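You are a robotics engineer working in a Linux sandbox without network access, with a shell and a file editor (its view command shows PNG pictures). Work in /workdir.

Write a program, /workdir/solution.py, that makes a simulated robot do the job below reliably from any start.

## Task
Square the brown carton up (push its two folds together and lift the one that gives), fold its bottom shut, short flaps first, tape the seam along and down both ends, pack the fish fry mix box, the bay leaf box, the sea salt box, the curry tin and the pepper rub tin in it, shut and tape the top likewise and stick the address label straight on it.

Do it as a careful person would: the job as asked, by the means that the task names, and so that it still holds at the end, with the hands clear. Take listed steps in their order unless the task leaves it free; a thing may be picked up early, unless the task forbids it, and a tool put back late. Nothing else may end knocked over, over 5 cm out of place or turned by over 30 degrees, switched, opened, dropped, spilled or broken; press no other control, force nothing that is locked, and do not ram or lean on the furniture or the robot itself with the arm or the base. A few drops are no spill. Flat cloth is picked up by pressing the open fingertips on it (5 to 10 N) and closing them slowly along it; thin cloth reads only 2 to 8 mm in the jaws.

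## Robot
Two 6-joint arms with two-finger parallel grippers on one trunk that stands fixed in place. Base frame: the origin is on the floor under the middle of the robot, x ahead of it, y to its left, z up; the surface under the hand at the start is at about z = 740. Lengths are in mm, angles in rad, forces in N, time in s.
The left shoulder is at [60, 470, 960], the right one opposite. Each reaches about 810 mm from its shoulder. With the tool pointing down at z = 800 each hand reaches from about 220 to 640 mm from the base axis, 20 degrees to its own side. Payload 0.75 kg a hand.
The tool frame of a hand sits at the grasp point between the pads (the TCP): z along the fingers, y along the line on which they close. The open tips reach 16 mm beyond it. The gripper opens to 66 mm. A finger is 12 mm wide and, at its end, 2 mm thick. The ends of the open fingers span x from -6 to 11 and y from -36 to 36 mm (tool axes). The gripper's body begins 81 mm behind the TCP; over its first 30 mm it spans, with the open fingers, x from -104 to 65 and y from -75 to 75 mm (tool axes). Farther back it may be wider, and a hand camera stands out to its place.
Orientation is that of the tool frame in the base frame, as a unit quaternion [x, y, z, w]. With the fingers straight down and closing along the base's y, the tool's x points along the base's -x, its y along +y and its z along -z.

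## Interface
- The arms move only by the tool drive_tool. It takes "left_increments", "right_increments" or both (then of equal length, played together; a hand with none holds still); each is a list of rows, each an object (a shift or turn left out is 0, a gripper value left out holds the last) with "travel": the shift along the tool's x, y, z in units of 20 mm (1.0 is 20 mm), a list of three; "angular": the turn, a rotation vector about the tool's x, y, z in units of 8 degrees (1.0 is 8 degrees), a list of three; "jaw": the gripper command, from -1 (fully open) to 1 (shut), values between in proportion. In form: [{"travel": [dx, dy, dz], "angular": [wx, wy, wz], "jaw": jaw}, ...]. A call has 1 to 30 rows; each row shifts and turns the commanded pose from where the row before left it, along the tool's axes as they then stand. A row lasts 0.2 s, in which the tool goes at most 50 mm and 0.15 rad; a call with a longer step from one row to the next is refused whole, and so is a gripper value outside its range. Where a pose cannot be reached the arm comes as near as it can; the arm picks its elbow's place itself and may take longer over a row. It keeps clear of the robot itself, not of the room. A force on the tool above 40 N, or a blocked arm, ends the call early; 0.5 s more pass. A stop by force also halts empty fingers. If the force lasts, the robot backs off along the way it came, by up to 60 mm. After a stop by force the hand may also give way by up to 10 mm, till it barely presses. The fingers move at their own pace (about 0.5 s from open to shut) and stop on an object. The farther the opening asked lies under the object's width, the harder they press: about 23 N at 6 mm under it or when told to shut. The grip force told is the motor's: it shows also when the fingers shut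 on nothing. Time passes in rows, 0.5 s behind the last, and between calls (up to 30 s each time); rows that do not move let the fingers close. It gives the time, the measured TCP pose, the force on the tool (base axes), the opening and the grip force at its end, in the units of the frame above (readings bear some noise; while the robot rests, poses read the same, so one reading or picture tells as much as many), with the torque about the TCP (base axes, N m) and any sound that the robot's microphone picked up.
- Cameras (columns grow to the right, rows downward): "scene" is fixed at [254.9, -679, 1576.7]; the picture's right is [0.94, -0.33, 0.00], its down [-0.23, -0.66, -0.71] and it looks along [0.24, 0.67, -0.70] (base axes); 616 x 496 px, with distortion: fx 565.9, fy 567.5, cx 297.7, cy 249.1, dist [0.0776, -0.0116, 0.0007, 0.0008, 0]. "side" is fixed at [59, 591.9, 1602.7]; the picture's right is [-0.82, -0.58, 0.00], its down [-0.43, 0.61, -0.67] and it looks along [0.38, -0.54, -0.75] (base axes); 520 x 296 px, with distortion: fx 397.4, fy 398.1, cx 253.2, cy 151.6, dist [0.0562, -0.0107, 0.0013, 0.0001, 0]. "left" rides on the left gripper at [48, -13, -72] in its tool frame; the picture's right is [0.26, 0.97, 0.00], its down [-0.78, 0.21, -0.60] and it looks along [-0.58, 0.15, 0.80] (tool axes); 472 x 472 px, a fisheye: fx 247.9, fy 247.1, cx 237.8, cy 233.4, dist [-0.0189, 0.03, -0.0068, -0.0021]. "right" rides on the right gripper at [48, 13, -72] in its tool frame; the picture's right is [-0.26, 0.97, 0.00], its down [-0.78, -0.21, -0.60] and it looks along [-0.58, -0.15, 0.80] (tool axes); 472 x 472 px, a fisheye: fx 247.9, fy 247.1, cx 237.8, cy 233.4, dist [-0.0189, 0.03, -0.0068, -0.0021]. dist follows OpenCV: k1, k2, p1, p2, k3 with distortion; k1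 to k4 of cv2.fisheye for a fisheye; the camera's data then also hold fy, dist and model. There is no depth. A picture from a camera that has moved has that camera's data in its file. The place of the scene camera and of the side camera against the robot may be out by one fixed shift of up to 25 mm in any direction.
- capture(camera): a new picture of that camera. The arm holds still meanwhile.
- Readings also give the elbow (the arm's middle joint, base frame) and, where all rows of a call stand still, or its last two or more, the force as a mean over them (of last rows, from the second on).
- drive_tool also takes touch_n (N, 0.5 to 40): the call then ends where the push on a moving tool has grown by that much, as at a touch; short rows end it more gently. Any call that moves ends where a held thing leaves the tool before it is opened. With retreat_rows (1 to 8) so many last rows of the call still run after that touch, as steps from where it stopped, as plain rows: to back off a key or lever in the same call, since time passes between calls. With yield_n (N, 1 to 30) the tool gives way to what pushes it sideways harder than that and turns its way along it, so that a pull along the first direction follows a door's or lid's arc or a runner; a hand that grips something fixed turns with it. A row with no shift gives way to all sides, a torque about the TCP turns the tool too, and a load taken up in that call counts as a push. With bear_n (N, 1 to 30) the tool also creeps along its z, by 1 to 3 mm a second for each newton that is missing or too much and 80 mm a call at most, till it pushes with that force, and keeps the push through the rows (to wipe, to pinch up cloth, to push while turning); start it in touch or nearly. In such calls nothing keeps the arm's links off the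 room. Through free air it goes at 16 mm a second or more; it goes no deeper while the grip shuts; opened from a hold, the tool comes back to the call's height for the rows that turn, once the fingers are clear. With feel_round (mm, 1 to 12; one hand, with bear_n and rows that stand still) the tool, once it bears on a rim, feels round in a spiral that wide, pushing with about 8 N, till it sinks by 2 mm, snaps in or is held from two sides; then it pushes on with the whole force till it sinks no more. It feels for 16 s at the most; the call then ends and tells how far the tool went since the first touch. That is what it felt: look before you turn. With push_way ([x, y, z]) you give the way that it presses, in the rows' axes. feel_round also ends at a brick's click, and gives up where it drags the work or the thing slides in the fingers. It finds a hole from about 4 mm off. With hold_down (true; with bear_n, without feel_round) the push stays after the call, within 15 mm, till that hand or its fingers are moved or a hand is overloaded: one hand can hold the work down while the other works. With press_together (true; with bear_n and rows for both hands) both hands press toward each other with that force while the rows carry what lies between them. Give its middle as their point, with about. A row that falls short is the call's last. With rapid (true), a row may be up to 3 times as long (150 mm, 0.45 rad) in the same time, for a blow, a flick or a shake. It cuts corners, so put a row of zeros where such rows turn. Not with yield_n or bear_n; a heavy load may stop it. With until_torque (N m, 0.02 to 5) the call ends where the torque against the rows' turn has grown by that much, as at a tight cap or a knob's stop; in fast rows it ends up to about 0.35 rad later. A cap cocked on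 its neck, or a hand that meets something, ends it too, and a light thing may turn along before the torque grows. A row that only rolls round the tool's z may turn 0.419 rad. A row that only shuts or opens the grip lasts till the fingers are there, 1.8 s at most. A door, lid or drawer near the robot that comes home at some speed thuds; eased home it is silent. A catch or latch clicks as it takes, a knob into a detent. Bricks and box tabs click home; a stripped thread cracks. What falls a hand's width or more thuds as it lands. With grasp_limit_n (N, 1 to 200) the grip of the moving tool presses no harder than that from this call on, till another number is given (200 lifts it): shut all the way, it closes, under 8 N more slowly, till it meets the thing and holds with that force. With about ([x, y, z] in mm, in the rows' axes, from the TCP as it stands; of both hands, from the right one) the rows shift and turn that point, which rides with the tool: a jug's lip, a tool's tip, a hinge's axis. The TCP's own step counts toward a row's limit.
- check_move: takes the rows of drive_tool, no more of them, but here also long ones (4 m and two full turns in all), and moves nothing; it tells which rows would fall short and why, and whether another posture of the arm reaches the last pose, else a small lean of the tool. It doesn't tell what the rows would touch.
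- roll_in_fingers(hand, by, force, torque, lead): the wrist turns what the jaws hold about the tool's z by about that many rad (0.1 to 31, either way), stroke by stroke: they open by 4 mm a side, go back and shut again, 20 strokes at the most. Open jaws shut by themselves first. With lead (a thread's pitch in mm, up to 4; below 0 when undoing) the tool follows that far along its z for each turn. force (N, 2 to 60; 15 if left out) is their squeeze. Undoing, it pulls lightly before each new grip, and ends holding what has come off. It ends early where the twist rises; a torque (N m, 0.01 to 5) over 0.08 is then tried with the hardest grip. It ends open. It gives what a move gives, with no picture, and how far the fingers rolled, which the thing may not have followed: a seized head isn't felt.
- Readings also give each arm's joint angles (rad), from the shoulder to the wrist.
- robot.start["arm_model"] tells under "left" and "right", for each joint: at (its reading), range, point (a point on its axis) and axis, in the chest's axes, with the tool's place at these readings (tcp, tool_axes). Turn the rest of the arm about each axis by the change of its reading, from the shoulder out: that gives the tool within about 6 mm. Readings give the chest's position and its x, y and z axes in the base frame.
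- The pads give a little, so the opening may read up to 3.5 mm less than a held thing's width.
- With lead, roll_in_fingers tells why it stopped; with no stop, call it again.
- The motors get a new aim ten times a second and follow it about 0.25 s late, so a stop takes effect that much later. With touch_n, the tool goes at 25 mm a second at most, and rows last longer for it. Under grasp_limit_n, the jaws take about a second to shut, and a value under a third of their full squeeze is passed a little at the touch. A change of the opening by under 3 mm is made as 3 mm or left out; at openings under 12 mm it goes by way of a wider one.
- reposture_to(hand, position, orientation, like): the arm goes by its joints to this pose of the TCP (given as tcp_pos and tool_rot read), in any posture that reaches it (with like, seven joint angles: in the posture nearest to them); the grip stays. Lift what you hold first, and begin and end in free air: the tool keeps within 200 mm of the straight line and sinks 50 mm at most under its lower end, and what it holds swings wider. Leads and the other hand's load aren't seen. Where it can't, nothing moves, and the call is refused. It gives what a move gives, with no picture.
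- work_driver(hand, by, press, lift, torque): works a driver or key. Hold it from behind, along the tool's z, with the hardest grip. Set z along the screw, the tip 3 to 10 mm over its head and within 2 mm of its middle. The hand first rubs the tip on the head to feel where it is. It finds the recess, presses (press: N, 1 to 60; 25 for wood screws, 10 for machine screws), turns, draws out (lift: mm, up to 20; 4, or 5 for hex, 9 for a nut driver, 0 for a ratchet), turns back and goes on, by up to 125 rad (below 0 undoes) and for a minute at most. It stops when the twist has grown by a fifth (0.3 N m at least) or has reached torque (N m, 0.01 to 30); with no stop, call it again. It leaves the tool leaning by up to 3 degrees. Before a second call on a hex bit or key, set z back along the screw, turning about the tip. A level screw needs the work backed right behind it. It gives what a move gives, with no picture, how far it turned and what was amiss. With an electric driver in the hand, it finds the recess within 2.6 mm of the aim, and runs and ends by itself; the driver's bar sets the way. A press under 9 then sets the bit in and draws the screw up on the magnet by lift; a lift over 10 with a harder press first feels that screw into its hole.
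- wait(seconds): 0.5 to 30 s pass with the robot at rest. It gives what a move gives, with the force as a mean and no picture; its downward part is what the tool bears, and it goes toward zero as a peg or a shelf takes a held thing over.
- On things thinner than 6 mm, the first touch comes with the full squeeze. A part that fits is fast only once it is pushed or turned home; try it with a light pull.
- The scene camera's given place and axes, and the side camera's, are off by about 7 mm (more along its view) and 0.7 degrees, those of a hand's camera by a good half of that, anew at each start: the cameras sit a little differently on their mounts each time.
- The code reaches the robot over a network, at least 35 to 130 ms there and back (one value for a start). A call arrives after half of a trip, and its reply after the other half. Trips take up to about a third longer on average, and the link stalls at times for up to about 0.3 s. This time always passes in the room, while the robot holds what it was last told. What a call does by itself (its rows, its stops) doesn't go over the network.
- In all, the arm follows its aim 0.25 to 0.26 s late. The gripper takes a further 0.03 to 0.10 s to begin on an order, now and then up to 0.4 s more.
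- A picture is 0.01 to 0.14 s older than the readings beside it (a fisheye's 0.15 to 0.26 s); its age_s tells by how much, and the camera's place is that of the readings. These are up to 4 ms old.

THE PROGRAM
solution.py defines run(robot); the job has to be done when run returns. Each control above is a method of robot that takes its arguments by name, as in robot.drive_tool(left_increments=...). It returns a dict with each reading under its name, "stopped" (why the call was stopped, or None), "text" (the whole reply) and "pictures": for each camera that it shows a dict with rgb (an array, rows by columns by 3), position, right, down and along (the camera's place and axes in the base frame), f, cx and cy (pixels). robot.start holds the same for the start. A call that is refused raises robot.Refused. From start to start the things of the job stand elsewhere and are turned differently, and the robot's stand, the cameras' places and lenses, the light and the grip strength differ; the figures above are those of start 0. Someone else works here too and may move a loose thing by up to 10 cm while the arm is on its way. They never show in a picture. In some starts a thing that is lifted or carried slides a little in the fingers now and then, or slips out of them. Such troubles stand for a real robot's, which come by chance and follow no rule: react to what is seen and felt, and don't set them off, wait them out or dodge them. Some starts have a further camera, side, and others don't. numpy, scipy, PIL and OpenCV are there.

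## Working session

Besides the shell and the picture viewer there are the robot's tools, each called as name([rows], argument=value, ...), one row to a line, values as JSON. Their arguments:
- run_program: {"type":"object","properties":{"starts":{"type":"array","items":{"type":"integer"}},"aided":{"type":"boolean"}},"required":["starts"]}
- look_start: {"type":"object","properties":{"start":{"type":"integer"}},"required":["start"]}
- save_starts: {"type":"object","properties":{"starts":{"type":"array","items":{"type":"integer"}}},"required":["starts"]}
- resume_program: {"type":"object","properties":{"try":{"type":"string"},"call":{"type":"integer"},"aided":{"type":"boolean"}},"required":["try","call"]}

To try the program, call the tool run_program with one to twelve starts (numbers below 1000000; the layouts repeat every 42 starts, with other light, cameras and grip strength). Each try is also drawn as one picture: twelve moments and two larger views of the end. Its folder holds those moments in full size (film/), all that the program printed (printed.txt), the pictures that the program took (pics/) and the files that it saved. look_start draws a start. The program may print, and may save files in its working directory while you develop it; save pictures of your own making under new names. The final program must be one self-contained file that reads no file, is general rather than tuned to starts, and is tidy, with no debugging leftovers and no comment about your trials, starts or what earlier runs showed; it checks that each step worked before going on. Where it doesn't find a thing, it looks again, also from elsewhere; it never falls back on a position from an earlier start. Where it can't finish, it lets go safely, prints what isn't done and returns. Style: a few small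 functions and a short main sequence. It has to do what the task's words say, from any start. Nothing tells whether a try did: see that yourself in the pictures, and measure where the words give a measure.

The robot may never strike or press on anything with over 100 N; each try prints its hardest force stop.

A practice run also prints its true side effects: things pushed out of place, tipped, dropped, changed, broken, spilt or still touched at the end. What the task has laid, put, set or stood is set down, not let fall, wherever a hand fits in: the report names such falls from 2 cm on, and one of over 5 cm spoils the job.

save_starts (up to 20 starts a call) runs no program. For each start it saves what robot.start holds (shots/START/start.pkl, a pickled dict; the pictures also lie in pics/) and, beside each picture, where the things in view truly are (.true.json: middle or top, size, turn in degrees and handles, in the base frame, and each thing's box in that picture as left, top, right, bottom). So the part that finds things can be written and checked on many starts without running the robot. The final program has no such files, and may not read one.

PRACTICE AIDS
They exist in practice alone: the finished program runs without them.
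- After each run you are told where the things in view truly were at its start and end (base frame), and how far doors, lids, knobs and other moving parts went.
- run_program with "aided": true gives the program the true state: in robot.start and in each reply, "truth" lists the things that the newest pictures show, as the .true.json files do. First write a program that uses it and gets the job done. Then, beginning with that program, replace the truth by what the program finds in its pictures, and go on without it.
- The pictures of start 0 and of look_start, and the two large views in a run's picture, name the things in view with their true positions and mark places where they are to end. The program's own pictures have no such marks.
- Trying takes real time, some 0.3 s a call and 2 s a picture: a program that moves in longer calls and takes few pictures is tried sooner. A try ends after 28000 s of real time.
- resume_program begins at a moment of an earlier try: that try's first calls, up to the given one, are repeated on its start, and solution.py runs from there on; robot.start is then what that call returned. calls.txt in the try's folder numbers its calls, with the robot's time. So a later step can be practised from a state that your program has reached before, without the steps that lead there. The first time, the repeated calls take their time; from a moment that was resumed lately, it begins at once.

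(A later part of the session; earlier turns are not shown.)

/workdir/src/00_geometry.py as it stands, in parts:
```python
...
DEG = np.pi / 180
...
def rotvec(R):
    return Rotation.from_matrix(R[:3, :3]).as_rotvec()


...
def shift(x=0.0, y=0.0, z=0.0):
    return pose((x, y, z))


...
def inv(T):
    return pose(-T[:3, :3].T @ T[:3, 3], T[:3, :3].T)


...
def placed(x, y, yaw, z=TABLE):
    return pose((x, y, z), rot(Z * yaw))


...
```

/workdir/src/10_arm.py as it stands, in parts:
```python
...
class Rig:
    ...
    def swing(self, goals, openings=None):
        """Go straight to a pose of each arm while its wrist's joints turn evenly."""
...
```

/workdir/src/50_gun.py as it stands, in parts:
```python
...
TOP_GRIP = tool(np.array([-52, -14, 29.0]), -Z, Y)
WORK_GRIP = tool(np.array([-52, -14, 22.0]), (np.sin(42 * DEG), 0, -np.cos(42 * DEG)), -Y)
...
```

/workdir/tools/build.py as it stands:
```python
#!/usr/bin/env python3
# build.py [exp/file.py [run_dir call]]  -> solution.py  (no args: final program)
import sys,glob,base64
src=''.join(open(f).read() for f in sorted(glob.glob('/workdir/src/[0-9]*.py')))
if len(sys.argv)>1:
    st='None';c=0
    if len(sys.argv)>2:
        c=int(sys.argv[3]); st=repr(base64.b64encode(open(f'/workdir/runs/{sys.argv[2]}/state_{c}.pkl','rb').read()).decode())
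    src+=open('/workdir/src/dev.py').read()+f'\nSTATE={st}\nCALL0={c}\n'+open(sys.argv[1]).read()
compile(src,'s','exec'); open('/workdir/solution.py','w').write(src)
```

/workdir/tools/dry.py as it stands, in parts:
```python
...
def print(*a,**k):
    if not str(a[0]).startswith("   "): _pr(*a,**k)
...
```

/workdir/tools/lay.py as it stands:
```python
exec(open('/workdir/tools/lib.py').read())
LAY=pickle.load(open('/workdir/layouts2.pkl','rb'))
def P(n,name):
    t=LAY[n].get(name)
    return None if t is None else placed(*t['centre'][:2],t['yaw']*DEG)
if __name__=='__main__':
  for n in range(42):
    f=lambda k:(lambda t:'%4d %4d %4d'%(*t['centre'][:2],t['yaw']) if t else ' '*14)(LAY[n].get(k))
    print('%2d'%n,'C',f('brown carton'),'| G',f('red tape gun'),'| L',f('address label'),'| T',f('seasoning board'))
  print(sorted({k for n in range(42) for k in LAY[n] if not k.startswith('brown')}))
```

```bash
cd /workdir; grep -h -E "^! sight|rss|Trouble" runs/099_*/out.txt | cut -c1-200; cat > exp/p2.py <<'EOF'
def probe(rig,arm,P):
    steps=[inv(A)@B for A,B in zip([arm.aim]+P,P)]
    return rig.robot.r.check_move(**{arm.name+'_increments':[{"travel":list(s[:3,3]/20),"angular":list(rotvec(s)/(8*DEG))} for s in steps]})['text']
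def experiment(rig,job):
    arm=rig.right; D=[]
    rig.swing({arm:shift(z=200)@placed(450,-465,-36*DEG)@WORK_GRIP})
    for y in(-440,-500,-560):
      for yaw in(-26,-36,-46):
        o=[]
        for z in(0,60,130,200):
            P=[placed(x,y,yaw*DEG+np.arctan2(y+470,270))@shift(z=z)@WORK_GRIP for x in range(450,330,-10)]
            t=probe(rig,arm,P); D.append((P,t)); m=re.findall(r'row (\d+)',t); o.append(460-10*int(m[0]) if m else None)
        print('!',y,yaw,o)
    print(D[1][1][:600])
    rig.swing({arm:shift(z=200)@placed(450,-465,0)@TOP_GRIP})
    for y in(-300,-400,-480,-560):
      for yaw in(-25,0,25):
        o=[]
        for z in(0,60,200):
            P=[placed(x,y,yaw*DEG)@shift(40*(z==200),0,z)@TOP_GRIP for x in range(390,230,-10)]
            t=probe(rig,arm,P); D.append((P,t)); m=re.findall(r'row (\d+)',t); o.append(400-10*int(m[0]) if m else None)
        print('! top',y,yaw,o)
    pickle.dump(D,open('probe.pkl','wb'))
EOF
python3 tools/build.py exp/p2.py; python3 tools/lay.py | awk '{print $1,$8,$9,$10,"|",$13,$14}' | sort -k2 -n | head -14 | tr '\n' ';'
```

```text
   rss 198 cpu 20
   rss 199 cpu 26
   rss 198 cpu 20
   rss 197 cpu 23
   rss 198 cpu 19
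! sight 50 fish fry mix box (466 189 -1) [463.2, 172.5, 772.0] [0.56, 0.55, 0.55, 0.55]
   rss 198 cpu 21
18 -430 -90 | |  ;0 | L 654 | | T;1 | L 678 | | T;10 | L 739 | | T;11 | L 725 | | T;12 | L 603 | | T;13 | L 639 | | T;14 | L 639 | | T;15 | L 587 | | T;16 | L 653 | | T;17 | L 665 | | T;19 | L 651 | | T;2 | L 698 | | T;20 | L 647 | | T;
```

run_program(starts=[122], aided=true)

```text
start 122: the program ran to its end; ended at 16 s after 74 calls; force stops 0; side effects: none; picture: runs/100_start122/film.png
truly, at the start (base frame, mm): brown carton middle [345.0, 5.0, 742.0], turned -90.0 degrees; fish fry mix box middle [421.0, 430.0, 772.0], turned -20.0 degrees; brown carton inside top [300.0, 5.0, 828.0], turned -90.0 degrees; bay leaf box middle [335.0, 358.0, 767.0], turned -20.0 degrees; sea salt box middle [392.0, 230.0, 769.0], turned -20.0 degrees; curry tin middle [431.0, 317.0, 772.0], turned -23.0 degrees; pepper rub tin middle [296.0, 272.0, 772.0], turned -23.0 degrees; address label middle [589.0, -380.0, 815.0], turned -90.0 degrees; seasoning board middle [383.0, 343.0, 746.0], turned -23.0 degrees; brown carton left bottom flap middle [255.0, 40.0, 749.0], turned to 0.0 degrees (shut 90.0, open 0.0); brown carton front bottom flap middle [251.0, 5.0, 742.0], turned to 0.0 degrees (shut 90.0, open 0.0); brown carton left wall middle [345.0, 40.0, 749.0], turned to 2.0 degrees (shut 90.0, open 0.0); brown carton back bottom flap middle [251.0, -165.0, 752.0], turned to 0.0 degrees (shut 90.0, open 0.0); brown carton back wall middle [345.0, -165.0, 752.0], turned to 178.0 degrees (shut 90.0, open 0.0); brown carton left top flap middle [435.0, 40.0, 749.0], turned to 0.0 degrees (shut 90.0, open 0.0); brown carton front top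 flap middle [439.0, 5.0, 742.0], turned to 0.0 degrees (shut 90.0, open 0.0)
truly, at the end (base frame, mm): brown carton middle [345.0, 5.0, 742.0], turned -90.0 degrees; fish fry mix box middle [421.0, 430.0, 772.0], turned -20.0 degrees; brown carton inside top [300.0, 5.0, 828.0], turned -90.0 degrees; bay leaf box middle [335.0, 358.0, 767.0], turned -20.0 degrees; sea salt box middle [392.0, 230.0, 769.0], turned -20.0 degrees; curry tin middle [431.0, 317.0, 772.0], turned -23.0 degrees; pepper rub tin middle [296.0, 272.0, 772.0], turned -23.0 degrees; address label middle [589.0, -380.0, 815.0], turned -90.0 degrees; red tape gun middle [360.0, -400.0, 769.0], turned 0.0 degrees; seasoning board middle [383.0, 343.0, 746.0], turned -23.0 degrees; label feeder middle [615.0, -380.0, 777.0], turned -90.0 degrees; brown carton right top flap middle [435.0, -200.0, 745.0], turned to -0.0 degrees (shut 90.0, open 0.0); brown carton right wall middle [345.0, -200.0, 745.0], turned to 2.0 degrees (shut 90.0, open 0.0); brown carton back top flap middle [439.0, -165.0, 752.0], turned to 0.0 degrees (shut 90.0, open 0.0); brown carton right bottom flap middle [255.0, -200.0, 745.0], turned to -0.0 degrees (shut 90.0, open 0.0); brown carton back wall middle [345.0, -165.0, 752.0], turned to 178.0 degrees (shut 90.0, open 0.0)
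truly, parts that move: brown carton left bottom flap turns from 90 (shut) to 0 (open) degrees: 0 at the start, 0 to 0 on the way, 0 at the end; brown carton front bottom flap turns from 90 (shut) to 0 (open) degrees: 0 at the start, 0 to 0 on the way, 0 at the end; brown carton left wall turns from 90 (shut) to 0 (open) degrees: 2 at the start, 2 to 2 on the way, 2 at the end; brown carton back bottom flap turns from 90 (shut) to 0 (open) degrees: 0 at the start, 0 to 0 on the way, 0 at the end; brown carton back wall turns from 90 (shut) to 0 (open) degrees: 178 at the start, 178 to 178 on the way, 178 at the end; brown carton left top flap turns from 90 (shut) to 0 (open) degrees: 0 at the start, 0 to 0 on the way, 0 at the end; brown carton front top flap turns from 90 (shut) to 0 (open) degrees: 0 at the start, 0 to 0 on the way, 0 at the end; brown carton back top flap turns from 90 (shut) to 0 (open) degrees: 0 at the start, 0 to 0 on the way, 0 at the end
```

```bash
cd /workdir && cat runs/100_*/out.txt | cut -c1-700
```

```text
! -440 -26 [380, 380, None, None]
! -440 -36 [370, 370, None, None]
! -440 -46 [350, 350, None, None]
! -500 -26 [370, 370, None, None]
! -500 -36 [350, 350, None, None]
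! -500 -46 [None, None, None, None]
! -560 -26 [340, 340, None, None]
! -560 -36 [None, None, None, None]
! -560 -46 [None, None, None, None]
right hand would fall short: row 8, 9, 10, 11, 12 (row 8: the arm would meet the robot's body; short by 7.0 mm and 0.0 rad; no clear posture reaches the last pose from here; it does with the tool turned by [-0.07, 0.227, -0.122] rad about the base axes)
! top -300 -25 [270, 250, None]
! top -300 0 [250, None, None]
! top -300 25 [260, 240, None]
! top -400 -25 [270, 260, None]
! top -400 0 [260, 240, None]
! top -400 25 [260, 240, None]
! top -480 -25 [270, 260, None]
! top -480 0 [280, 260, None]
! top -480 25 [260, 250, None]
! top -560 -25 [270, 250, None]
! top -560 0 [250, 240, None]
! top -560 25 [260, 240, None]
== CHECKPOINT end call 2 t 12.7
   rss 102 cpu 1
min slack {}
```

```bash
cd /workdir && wc -l src/*.py && ls exp tools
```

```text
   96 src/00_geometry.py
  246 src/10_arm.py
   72 src/20_vision.py
  117 src/25_match.py
  127 src/30_calibrate.py
  136 src/35_find.py
   92 src/40_square.py
   80 src/45_flaps.py
   69 src/48_carry.py
  173 src/50_gun.py
  159 src/60_pack.py
   79 src/70_label.py
   94 src/90_main.py
  153 src/dev.py
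 1693 total
exp:
all.py
fing.py
fl1.py
fl10.py
fl11.py
fl12.py
fl2.py
fl3.py
fl4.py
fl5.py
fl6.py
fl7.py
fl8.py
fl9.py
gr1.py
gr2.py
gt.py
gun1.py
gun2.py
gun3.py
gun4.py
gun5.py
keep.py
lb1.py
lb2.py
p1.py
p2.py
pk1.py
pk2.py
pk3.py
sq1.py
sq10.py
sq11.py
sq12.py
sq13.py
sq14.py
sq15.py
sq16.py
sq17.py
sq18.py
sq19.py
sq2.py
sq20.py
sq21.py
sq3.py
sq4.py
sq5.py
sq6.py
sq7.py
sq8.py
sq9.py
sqa.py
su1.py
t1.py
t2.py
t3.py
t4.py
t5.py
touch.py
tp1.py
tp2.py
tp3.py
tp4.py
tp5.py
tp6.py
tp7.py
tp8.py
tp9.py
tph.py
vi1.py
w1.py
w2.py
w3.py
w4.py
x0.py

tools:
build.py
calls.py
cam.py
clear.py
crop.py
dry.py
dry_more.py
ed.py
flip.py
gs2.py
gunsearch.py
idan.py
idfit.py
idmodel.py
item.py
kin.py
last.sh
lay.py
lib.py
ls_shots.py
mont.py
moved.py
pics.sh
standup.py
sum.py
t_a.py
t_b.py
t_c.py
t_d.py
t_e.py
t_f.py
tab.py
tape.py
tilts.py
tops.py
```

```bash
cd /workdir && cat src/00_geometry.py src/10_arm.py
```

```text
"""Set up, pack, tape and label a carton with two arms."""
import re
from collections import namedtuple
from contextlib import suppress
from copy import copy
from itertools import product, takewhile
from types import SimpleNamespace

import cv2
import numpy as np
from scipy.optimize import least_squares
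from scipy.spatial.transform import Rotation

X, Y, Z = np.eye(3)
DEG = np.pi / 180
TABLE = 740.0


class Failed(Exception):
    """A step did not work."""


# ---------------------------------------------------------------- geometry

def unit(v):
    return np.asarray(v, float) / np.linalg.norm(v)


def rot(vector):
    return cv2.Rodrigues(np.array(vector, float))[0]


def rotvec(R):
    return Rotation.from_matrix(R[:3, :3]).as_rotvec()


def pose(p=(0, 0, 0), R=np.eye(3)):
    T = np.eye(4)
    T[:3, :3], T[:3, 3] = R, p
    return T


def shift(x=0.0, y=0.0, z=0.0):
    return pose((x, y, z))


def turn(axis, angle, about=(0, 0, 0)):
    R = rot(np.asarray(axis, float) * angle)
    return pose(about - R @ about, R)


def inv(T):
    return pose(-T[:3, :3].T @ T[:3, 3], T[:3, :3].T)


def apply(T, points):
    return np.asarray(points, float) @ T[:3, :3].T + T[:3, 3]


def placed(x, y, yaw, z=TABLE):
    return pose((x, y, z), rot(Z * yaw))


def yaw_of(T):
    return np.arctan2(T[1, 0], T[0, 0])


def wrap(angle, period=2 * np.pi):
    return (angle + period / 2) % period - period / 2


def tool(p, along, closing, point=(0, 0, 0)):
    """Tool pose with the fingers `along`, closing along `closing` and the tool's `point` at p."""
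    z = unit(along)
    y = unit(closing - z * (z @ closing))
    R = np.column_stack([np.cross(y, z), y, z])
    return pose(p - R @ point, R)


def between(A, B, t):
    R = A[:3, :3] @ rot(rotvec(inv(A) @ B) * t)
    return pose(A[:3, 3] + t * (B - A)[:3, 3], R)


def gap(A, B):
    """Distance and angle between two poses."""
    return np.linalg.norm((A - B)[:3, 3]), np.linalg.norm(rotvec(inv(A) @ B))


def near(A, B, distance, degrees):
    return bool(np.all(np.less(gap(A, B), (distance, degrees * DEG))))


def skew(v):
    return np.array([[0, -v[2], v[1]], [v[2], 0, -v[0]], [-v[1], v[0], 0]])


# ---------------------------------------------------------------- arms

LOW = np.array([-3.054, -1.815, 0.035, -3.054, -1.833, -3.054])
HIGH = np.array([3.054, 1.222, 3.107, 3.054, 2.199, 3.054])
UPPER_ARM, ELBOW_SET, FOREARM, HAND = np.hypot(60, 300), np.arctan2(60, 300), 300.0, 199.7
REST = np.array([0.6, 0.4, 1.6, 0.0, 1.2, 0.0])
STIFFNESS = np.array([72, 130, 200, 41, 60, 20]) * 1000.0
# Spread of the calibration terms: joint zeros, joint scales, droop, base shift and tilt, camera shift and tilt.
SPREAD = np.r_[np.array([0.6, 0.6, 0.6, 2, 2, 2]) * DEG, [0.5 * DEG] * 6, [0.2 * DEG] * 4,
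               [3.0] * 3, [0.3 * DEG] * 3, 2.5, 2.5, 6.0, [0.4 * DEG] * 3]


class Arm:
    """One arm: kinematics, its calibration and the pose that it was last told."""

    def __init__(self, name, side, reply):
        self.name, self.side = name, side
        self.shoulder = np.array([60.0, 470.0 * side, 960.0])
        self.terms = np.zeros(len(SPREAD))
        self.update(reply)
        self.aim, self.shut = self.read, False

    def update(self, reply):
        def value(key):
            return np.array(reply[f"{self.name}_{key}"], float)
        self.read = pose(value("tcp_pos"), Rotation.from_quat(value("tool_rot")).as_matrix())
        self.q = np.delete(value("joint angles"), 2)
        self.force, self.opening = value("contact_force"), float(value("opening"))

    def chain(self, q):
        """Tool pose, and a point and the axis of each joint."""
        R, points, axes = np.eye(3), [self.shoulder], []
        links = ((0, 0, 0), (60, 0, 300), (0, 0, FOREARM), (0, 0, 0), (0, 0, 0), (0, 0, HAND))
        roll = -self.side * Z
        for angle, axis, link in zip(q, (roll, Y, Y, roll, Y, roll), links):
            axes.append(R @ axis)
            R = R @ rot(axis * angle)
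            points.append(points[-1] + R @ link)
        return pose(points[-1], R), np.array(points[:-1]), np.array(axes)

    def solve(self, T):
        """Joint angles for a tool pose, or None beyond the arm's reach."""
        w = T[:3, 3] - HAND * T[:3, 2] - self.shoulder
        c = (w @ w - UPPER_ARM ** 2 - FOREARM ** 2) / (2 * UPPER_ARM * FOREARM)
        if abs(c) > 1:
            return None
        yaw, bend = np.arctan2(w[1], w[0]), np.arccos(c)
        lean = np.arctan2(np.hypot(w[0], w[1]), w[2]) - np.arctan2(FOREARM * np.sin(bend), UPPER_ARM + FOREARM * c)
        M = (rot(Z * yaw) @ rot(Y * (lean + bend))).T @ T[:3, :3]
        return np.array([-self.side * yaw, lean - ELBOW_SET, bend + ELBOW_SET,
                         -self.side * np.arctan2(M[1, 2], M[0, 2]), np.arccos(np.clip(M[2, 2], -1, 1)),
                         -self.side * np.arctan2(M[2, 1], -M[2, 0])])

    def joints(self, T):
        q = self.solve(T)
        if q is None:
            raise Failed(f"the {self.name} arm cannot reach {np.round(T[:3, 3])}")
        return q

    def slack(self, T):
        """How far (rad) a pose stays from joint limits, full stretch and a straight wrist."""
        q = self.solve(T)
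        if q is None:
            return -1.0
        return min((q - LOW).min(), (HIGH - q).min(), q[2] - 0.4, q[4] - 0.2)

    def midway(self, first, last, t):
        """Tool pose part t of the way between two sets of joint angles, drawn onto the straight line."""
        q = first + t * (last - first)
        target = between(self.chain(first)[0], self.chain(last)[0], t)[:3, 3]
        for _ in range(3):
            T, points, axes = self.chain(q)
            J = np.cross(axes[:3], T[:3, 3] - points[:3])
            q[:3] += np.linalg.solve(J @ J.T + 60 ** 2 * np.eye(3), J @ (target - T[:3, 3]))
            q[2] = max(q[2], min(first[2], last[2], 0.6))
        return self.chain(q)[0]

    def basis(self, q):
        """Effect of each calibration term on the tool (shift at the TCP, turn), without the camera's terms."""
        T, points, axes = self.chain(q)
        J = np.vstack([np.cross(axes, T[:3, 3] - points).T, axes.T])
        masses = ((0.8, 0.3 * points[1] + 0.7 * points[2], 2), (0.75, (points[2] + points[3]) / 2, 4),
                  (0.85, apply(T, (-8, 0, -115)), 6))
        load = np.array([sum(np.cross(p - points[j], -0.00981 * m * Z) @ axes[j] for m, p, n in masses if j < n)
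                         for j in range(6)])
        base = np.block([[np.eye(3), -skew(T[:3, 3] - self.shoulder)], [np.zeros((3, 3)), np.eye(3)]])
        return np.hstack([J, J * (q - REST), (J * load)[:, 1:5], base])

    def corrected(self, read, q):
        """True tool pose for a pose that the motors read."""
        error = self.basis(q) @ self.terms[:-6]
        return pose(read[:3, 3] + error[:3], rot(error[3:]) @ read[:3, :3])

    def as_read(self, T):
        """Pose that the motors read when the tool truly is at T."""
        read = T
        for _ in range(2):
            error = self.basis(self.joints(read)) @ self.terms[:-6]
            read = pose(T[:3, 3] - error[:3], rot(-error[3:]) @ T[:3, :3])
        return read

    def pressing(self, T, force, at=None):
        """Goal at which the soft joints make the tool, held back at T, push with `force` (at a point, or its TCP)."""
        q = self.solve(T)
        if q is None:
            return T
        _, points, axes = self.chain(q)
        bend = np.cross(axes, (T[:3, 3] if at is None else at) - points) @ force / STIFFNESS
        return pose(T[:3, 3] + bend @ np.cross(axes, T[:3, 3] - points), rot(bend @ axes) @ T[:3, :3])

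    @property
    def pose(self):
        return self.corrected(self.read, self.q)

    @property
    def holding(self):
        return self.shut and self.opening > 10

    @property
    def goal(self):
        """True pose that belongs to the commanded one."""
        return self.corrected(self.aim, self.q)


def path(goals):
    """From a list of goals for each arm to a list for each arm."""
    return {arm: [goal[arm] for goal in goals] for arm in goals[0]}


def jaw_for(opening):
    return float(np.clip(1 - opening / 33.0, -1, 1))


class Rig:
    """The robot: moves in true poses of the base frame, and takes pictures."""

    def __init__(self, robot):
        self.robot, self.reply, self.sounds = robot, robot.start, []
        self.left, self.right = Arm("left", 1, robot.start), Arm("right", -1, robot.start)
        self.arms = (self.left, self.right)

    def note(self, reply):
        self.reply = reply
        self.sounds += re.findall("[a-z]+", str(reply.get("heard") or ""))
        for arm in self.arms:
            arm.update(reply)
        return reply["stopped"]

    def send(self, aims, openings, options):
        rows = {}
        for arm, way in aims.items():
            steps = [inv(A) @ B for A, B in zip([arm.aim] + way, way)]
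            rows[arm.name + "_increments"] = part = [
                {"travel": list(step[:3, 3] / 20), "angular": list(rotvec(step) / (8 * DEG))} for step in steps]
            if arm in openings:
                part[0]["jaw"] = jaw_for(openings[arm])
        try:
            reply = self.robot.drive_tool(**rows, **options)
        except self.robot.Refused as refusal:
            raise Failed(str(refusal))
        for arm, way in aims.items():
            arm.aim, arm.shut = way[-1], openings[arm] == 0 if arm in openings else arm.shut
        return self.note(reply)

    def play(self, aims, openings=None, **options):
        """Send one commanded pose per row for each arm in `aims`. Returns whether a touch ended it.
        It goes on where card has only slipped out from between open fingers."""
        while all(aims.values()):
            stopped, done = self.send({arm: way[:30] for arm, way in aims.items()}, openings or {}, options), 30
            told = {arm: arm.aim for arm in self.arms}
            if stopped or "out of reach" in self.reply["text"]:
                for arm in self.arms if stopped else aims:
                    arm.aim = arm.read
                if stopped and "as was asked" in stopped:
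                    return True
                if not stopped or "left the tool" not in stopped or getattr(self, re.search("left|right", stopped)[0]).shut:
                    raise Failed(stopped or "a pose is out of reach")
                done = int(re.search(r"\d+", stopped)[0])
                told.update({arm: way[done - 1] for arm, way in aims.items()})
                self.play({arm: [between(arm.aim, T, t) for t in (0.5, 1)] for arm, T in told.items()})
            aims = {arm: way[done:] for arm, way in aims.items()}
        return False

    def move(self, ways, speed=150, openings=None, **options):
        """Go straight through the waypoints of each arm (equally many), at `speed` mm/s at most."""
        ways = {arm: [arm.aim] + [arm.as_read(T) for T in (way if isinstance(way, list) else [way])]
                for arm, way in ways.items()}
        aims = {arm: [] for arm in ways}
        for k in range(1, len(next(iter(ways.values())))):
            gaps = np.max([gap(way[k - 1], way[k]) for way in ways.values()], axis=0)
            count = int(np.ceil(max(gaps[0] / (0.2 * speed), gaps[1] / min(0.14, speed / 900), 1e-3)))
            for arm, way in ways.items():
                aims[arm] += [between(way[k - 1], way[k], (i + 1) / count) for i in range(count)]
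        return self.play(aims, openings, **options)

    def swing(self, goals, openings=None):
        """Go straight to a pose of each arm while its wrist's joints turn evenly."""
        ends = {arm: (arm.joints(arm.aim), arm.joints(arm.as_read(T))) for arm, T in goals.items()}
        count = 2
        while count < 200:
            aims = {arm: [arm.midway(a, b, t) for t in np.linspace(0, 1, count + 1)] for arm, (a, b) in ends.items()}
            worst = np.max([gap(A, B) for way in aims.values() for A, B in zip(way, way[1:])], axis=0)
            need = max(worst[0] / 42, worst[1] / 0.14)
            if need <= 1:
                return self.play({arm: way[1:] for arm, way in aims.items()}, openings)
            count = int(count * need) + 1
        raise Failed("an arm finds no smooth way")

    def settle(self, goals, within=1.2):
        """Take out what friction and droop leave between the tools and their goals."""
        for _ in range(4):
            aims = {}
            for arm, T in goals.items():
                off, angle = gap(arm.pose, T)
                if off > 26:
                    raise Failed(f"the {arm.name} hand is held back")
                if off > within or angle > 0.8 * DEG:
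                    step = inv(arm.pose) @ T
                    aims[arm] = [arm.aim @ between(np.eye(4), step, min(0.9, 0.12 / angle))]
            if not aims:
                return
            self.play(aims)

    def lift(self, height, *arms, **options):
        self.move({arm: shift(z=height) @ arm.goal for arm in arms}, **options)

    def grip(self, openings, **options):
        return self.play({arm: [arm.aim] * 3 for arm in openings}, openings, **options)

    def rest(self):
        self.note(self.robot.wait(seconds=0.5))

    def look(self, arm):
        return View(self.robot.capture(camera=arm.name)["pictures"][arm.name], arm)

    def back_off(self):
        """Set down what a hand holds, and take the hands back and up."""
        for arm in self.arms:
            with suppress(Failed):
                if arm.holding:
                    self.lift(TABLE + 20 - arm.goal[2, 3], arm, speed=25, touch_n=8)
            with suppress(Failed):
                self.grip({arm: 66} if arm.holding else {arm: arm.opening + 1})
                way = [shift(z=z) @ arm.goal @ shift(z=-40) for z in np.linspace(0, max(1040 - arm.goal[2, 3], 0), 6)]
                self.move({arm: list(takewhile(lambda T: arm.slack(T) > 0, way))}, 100)
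```

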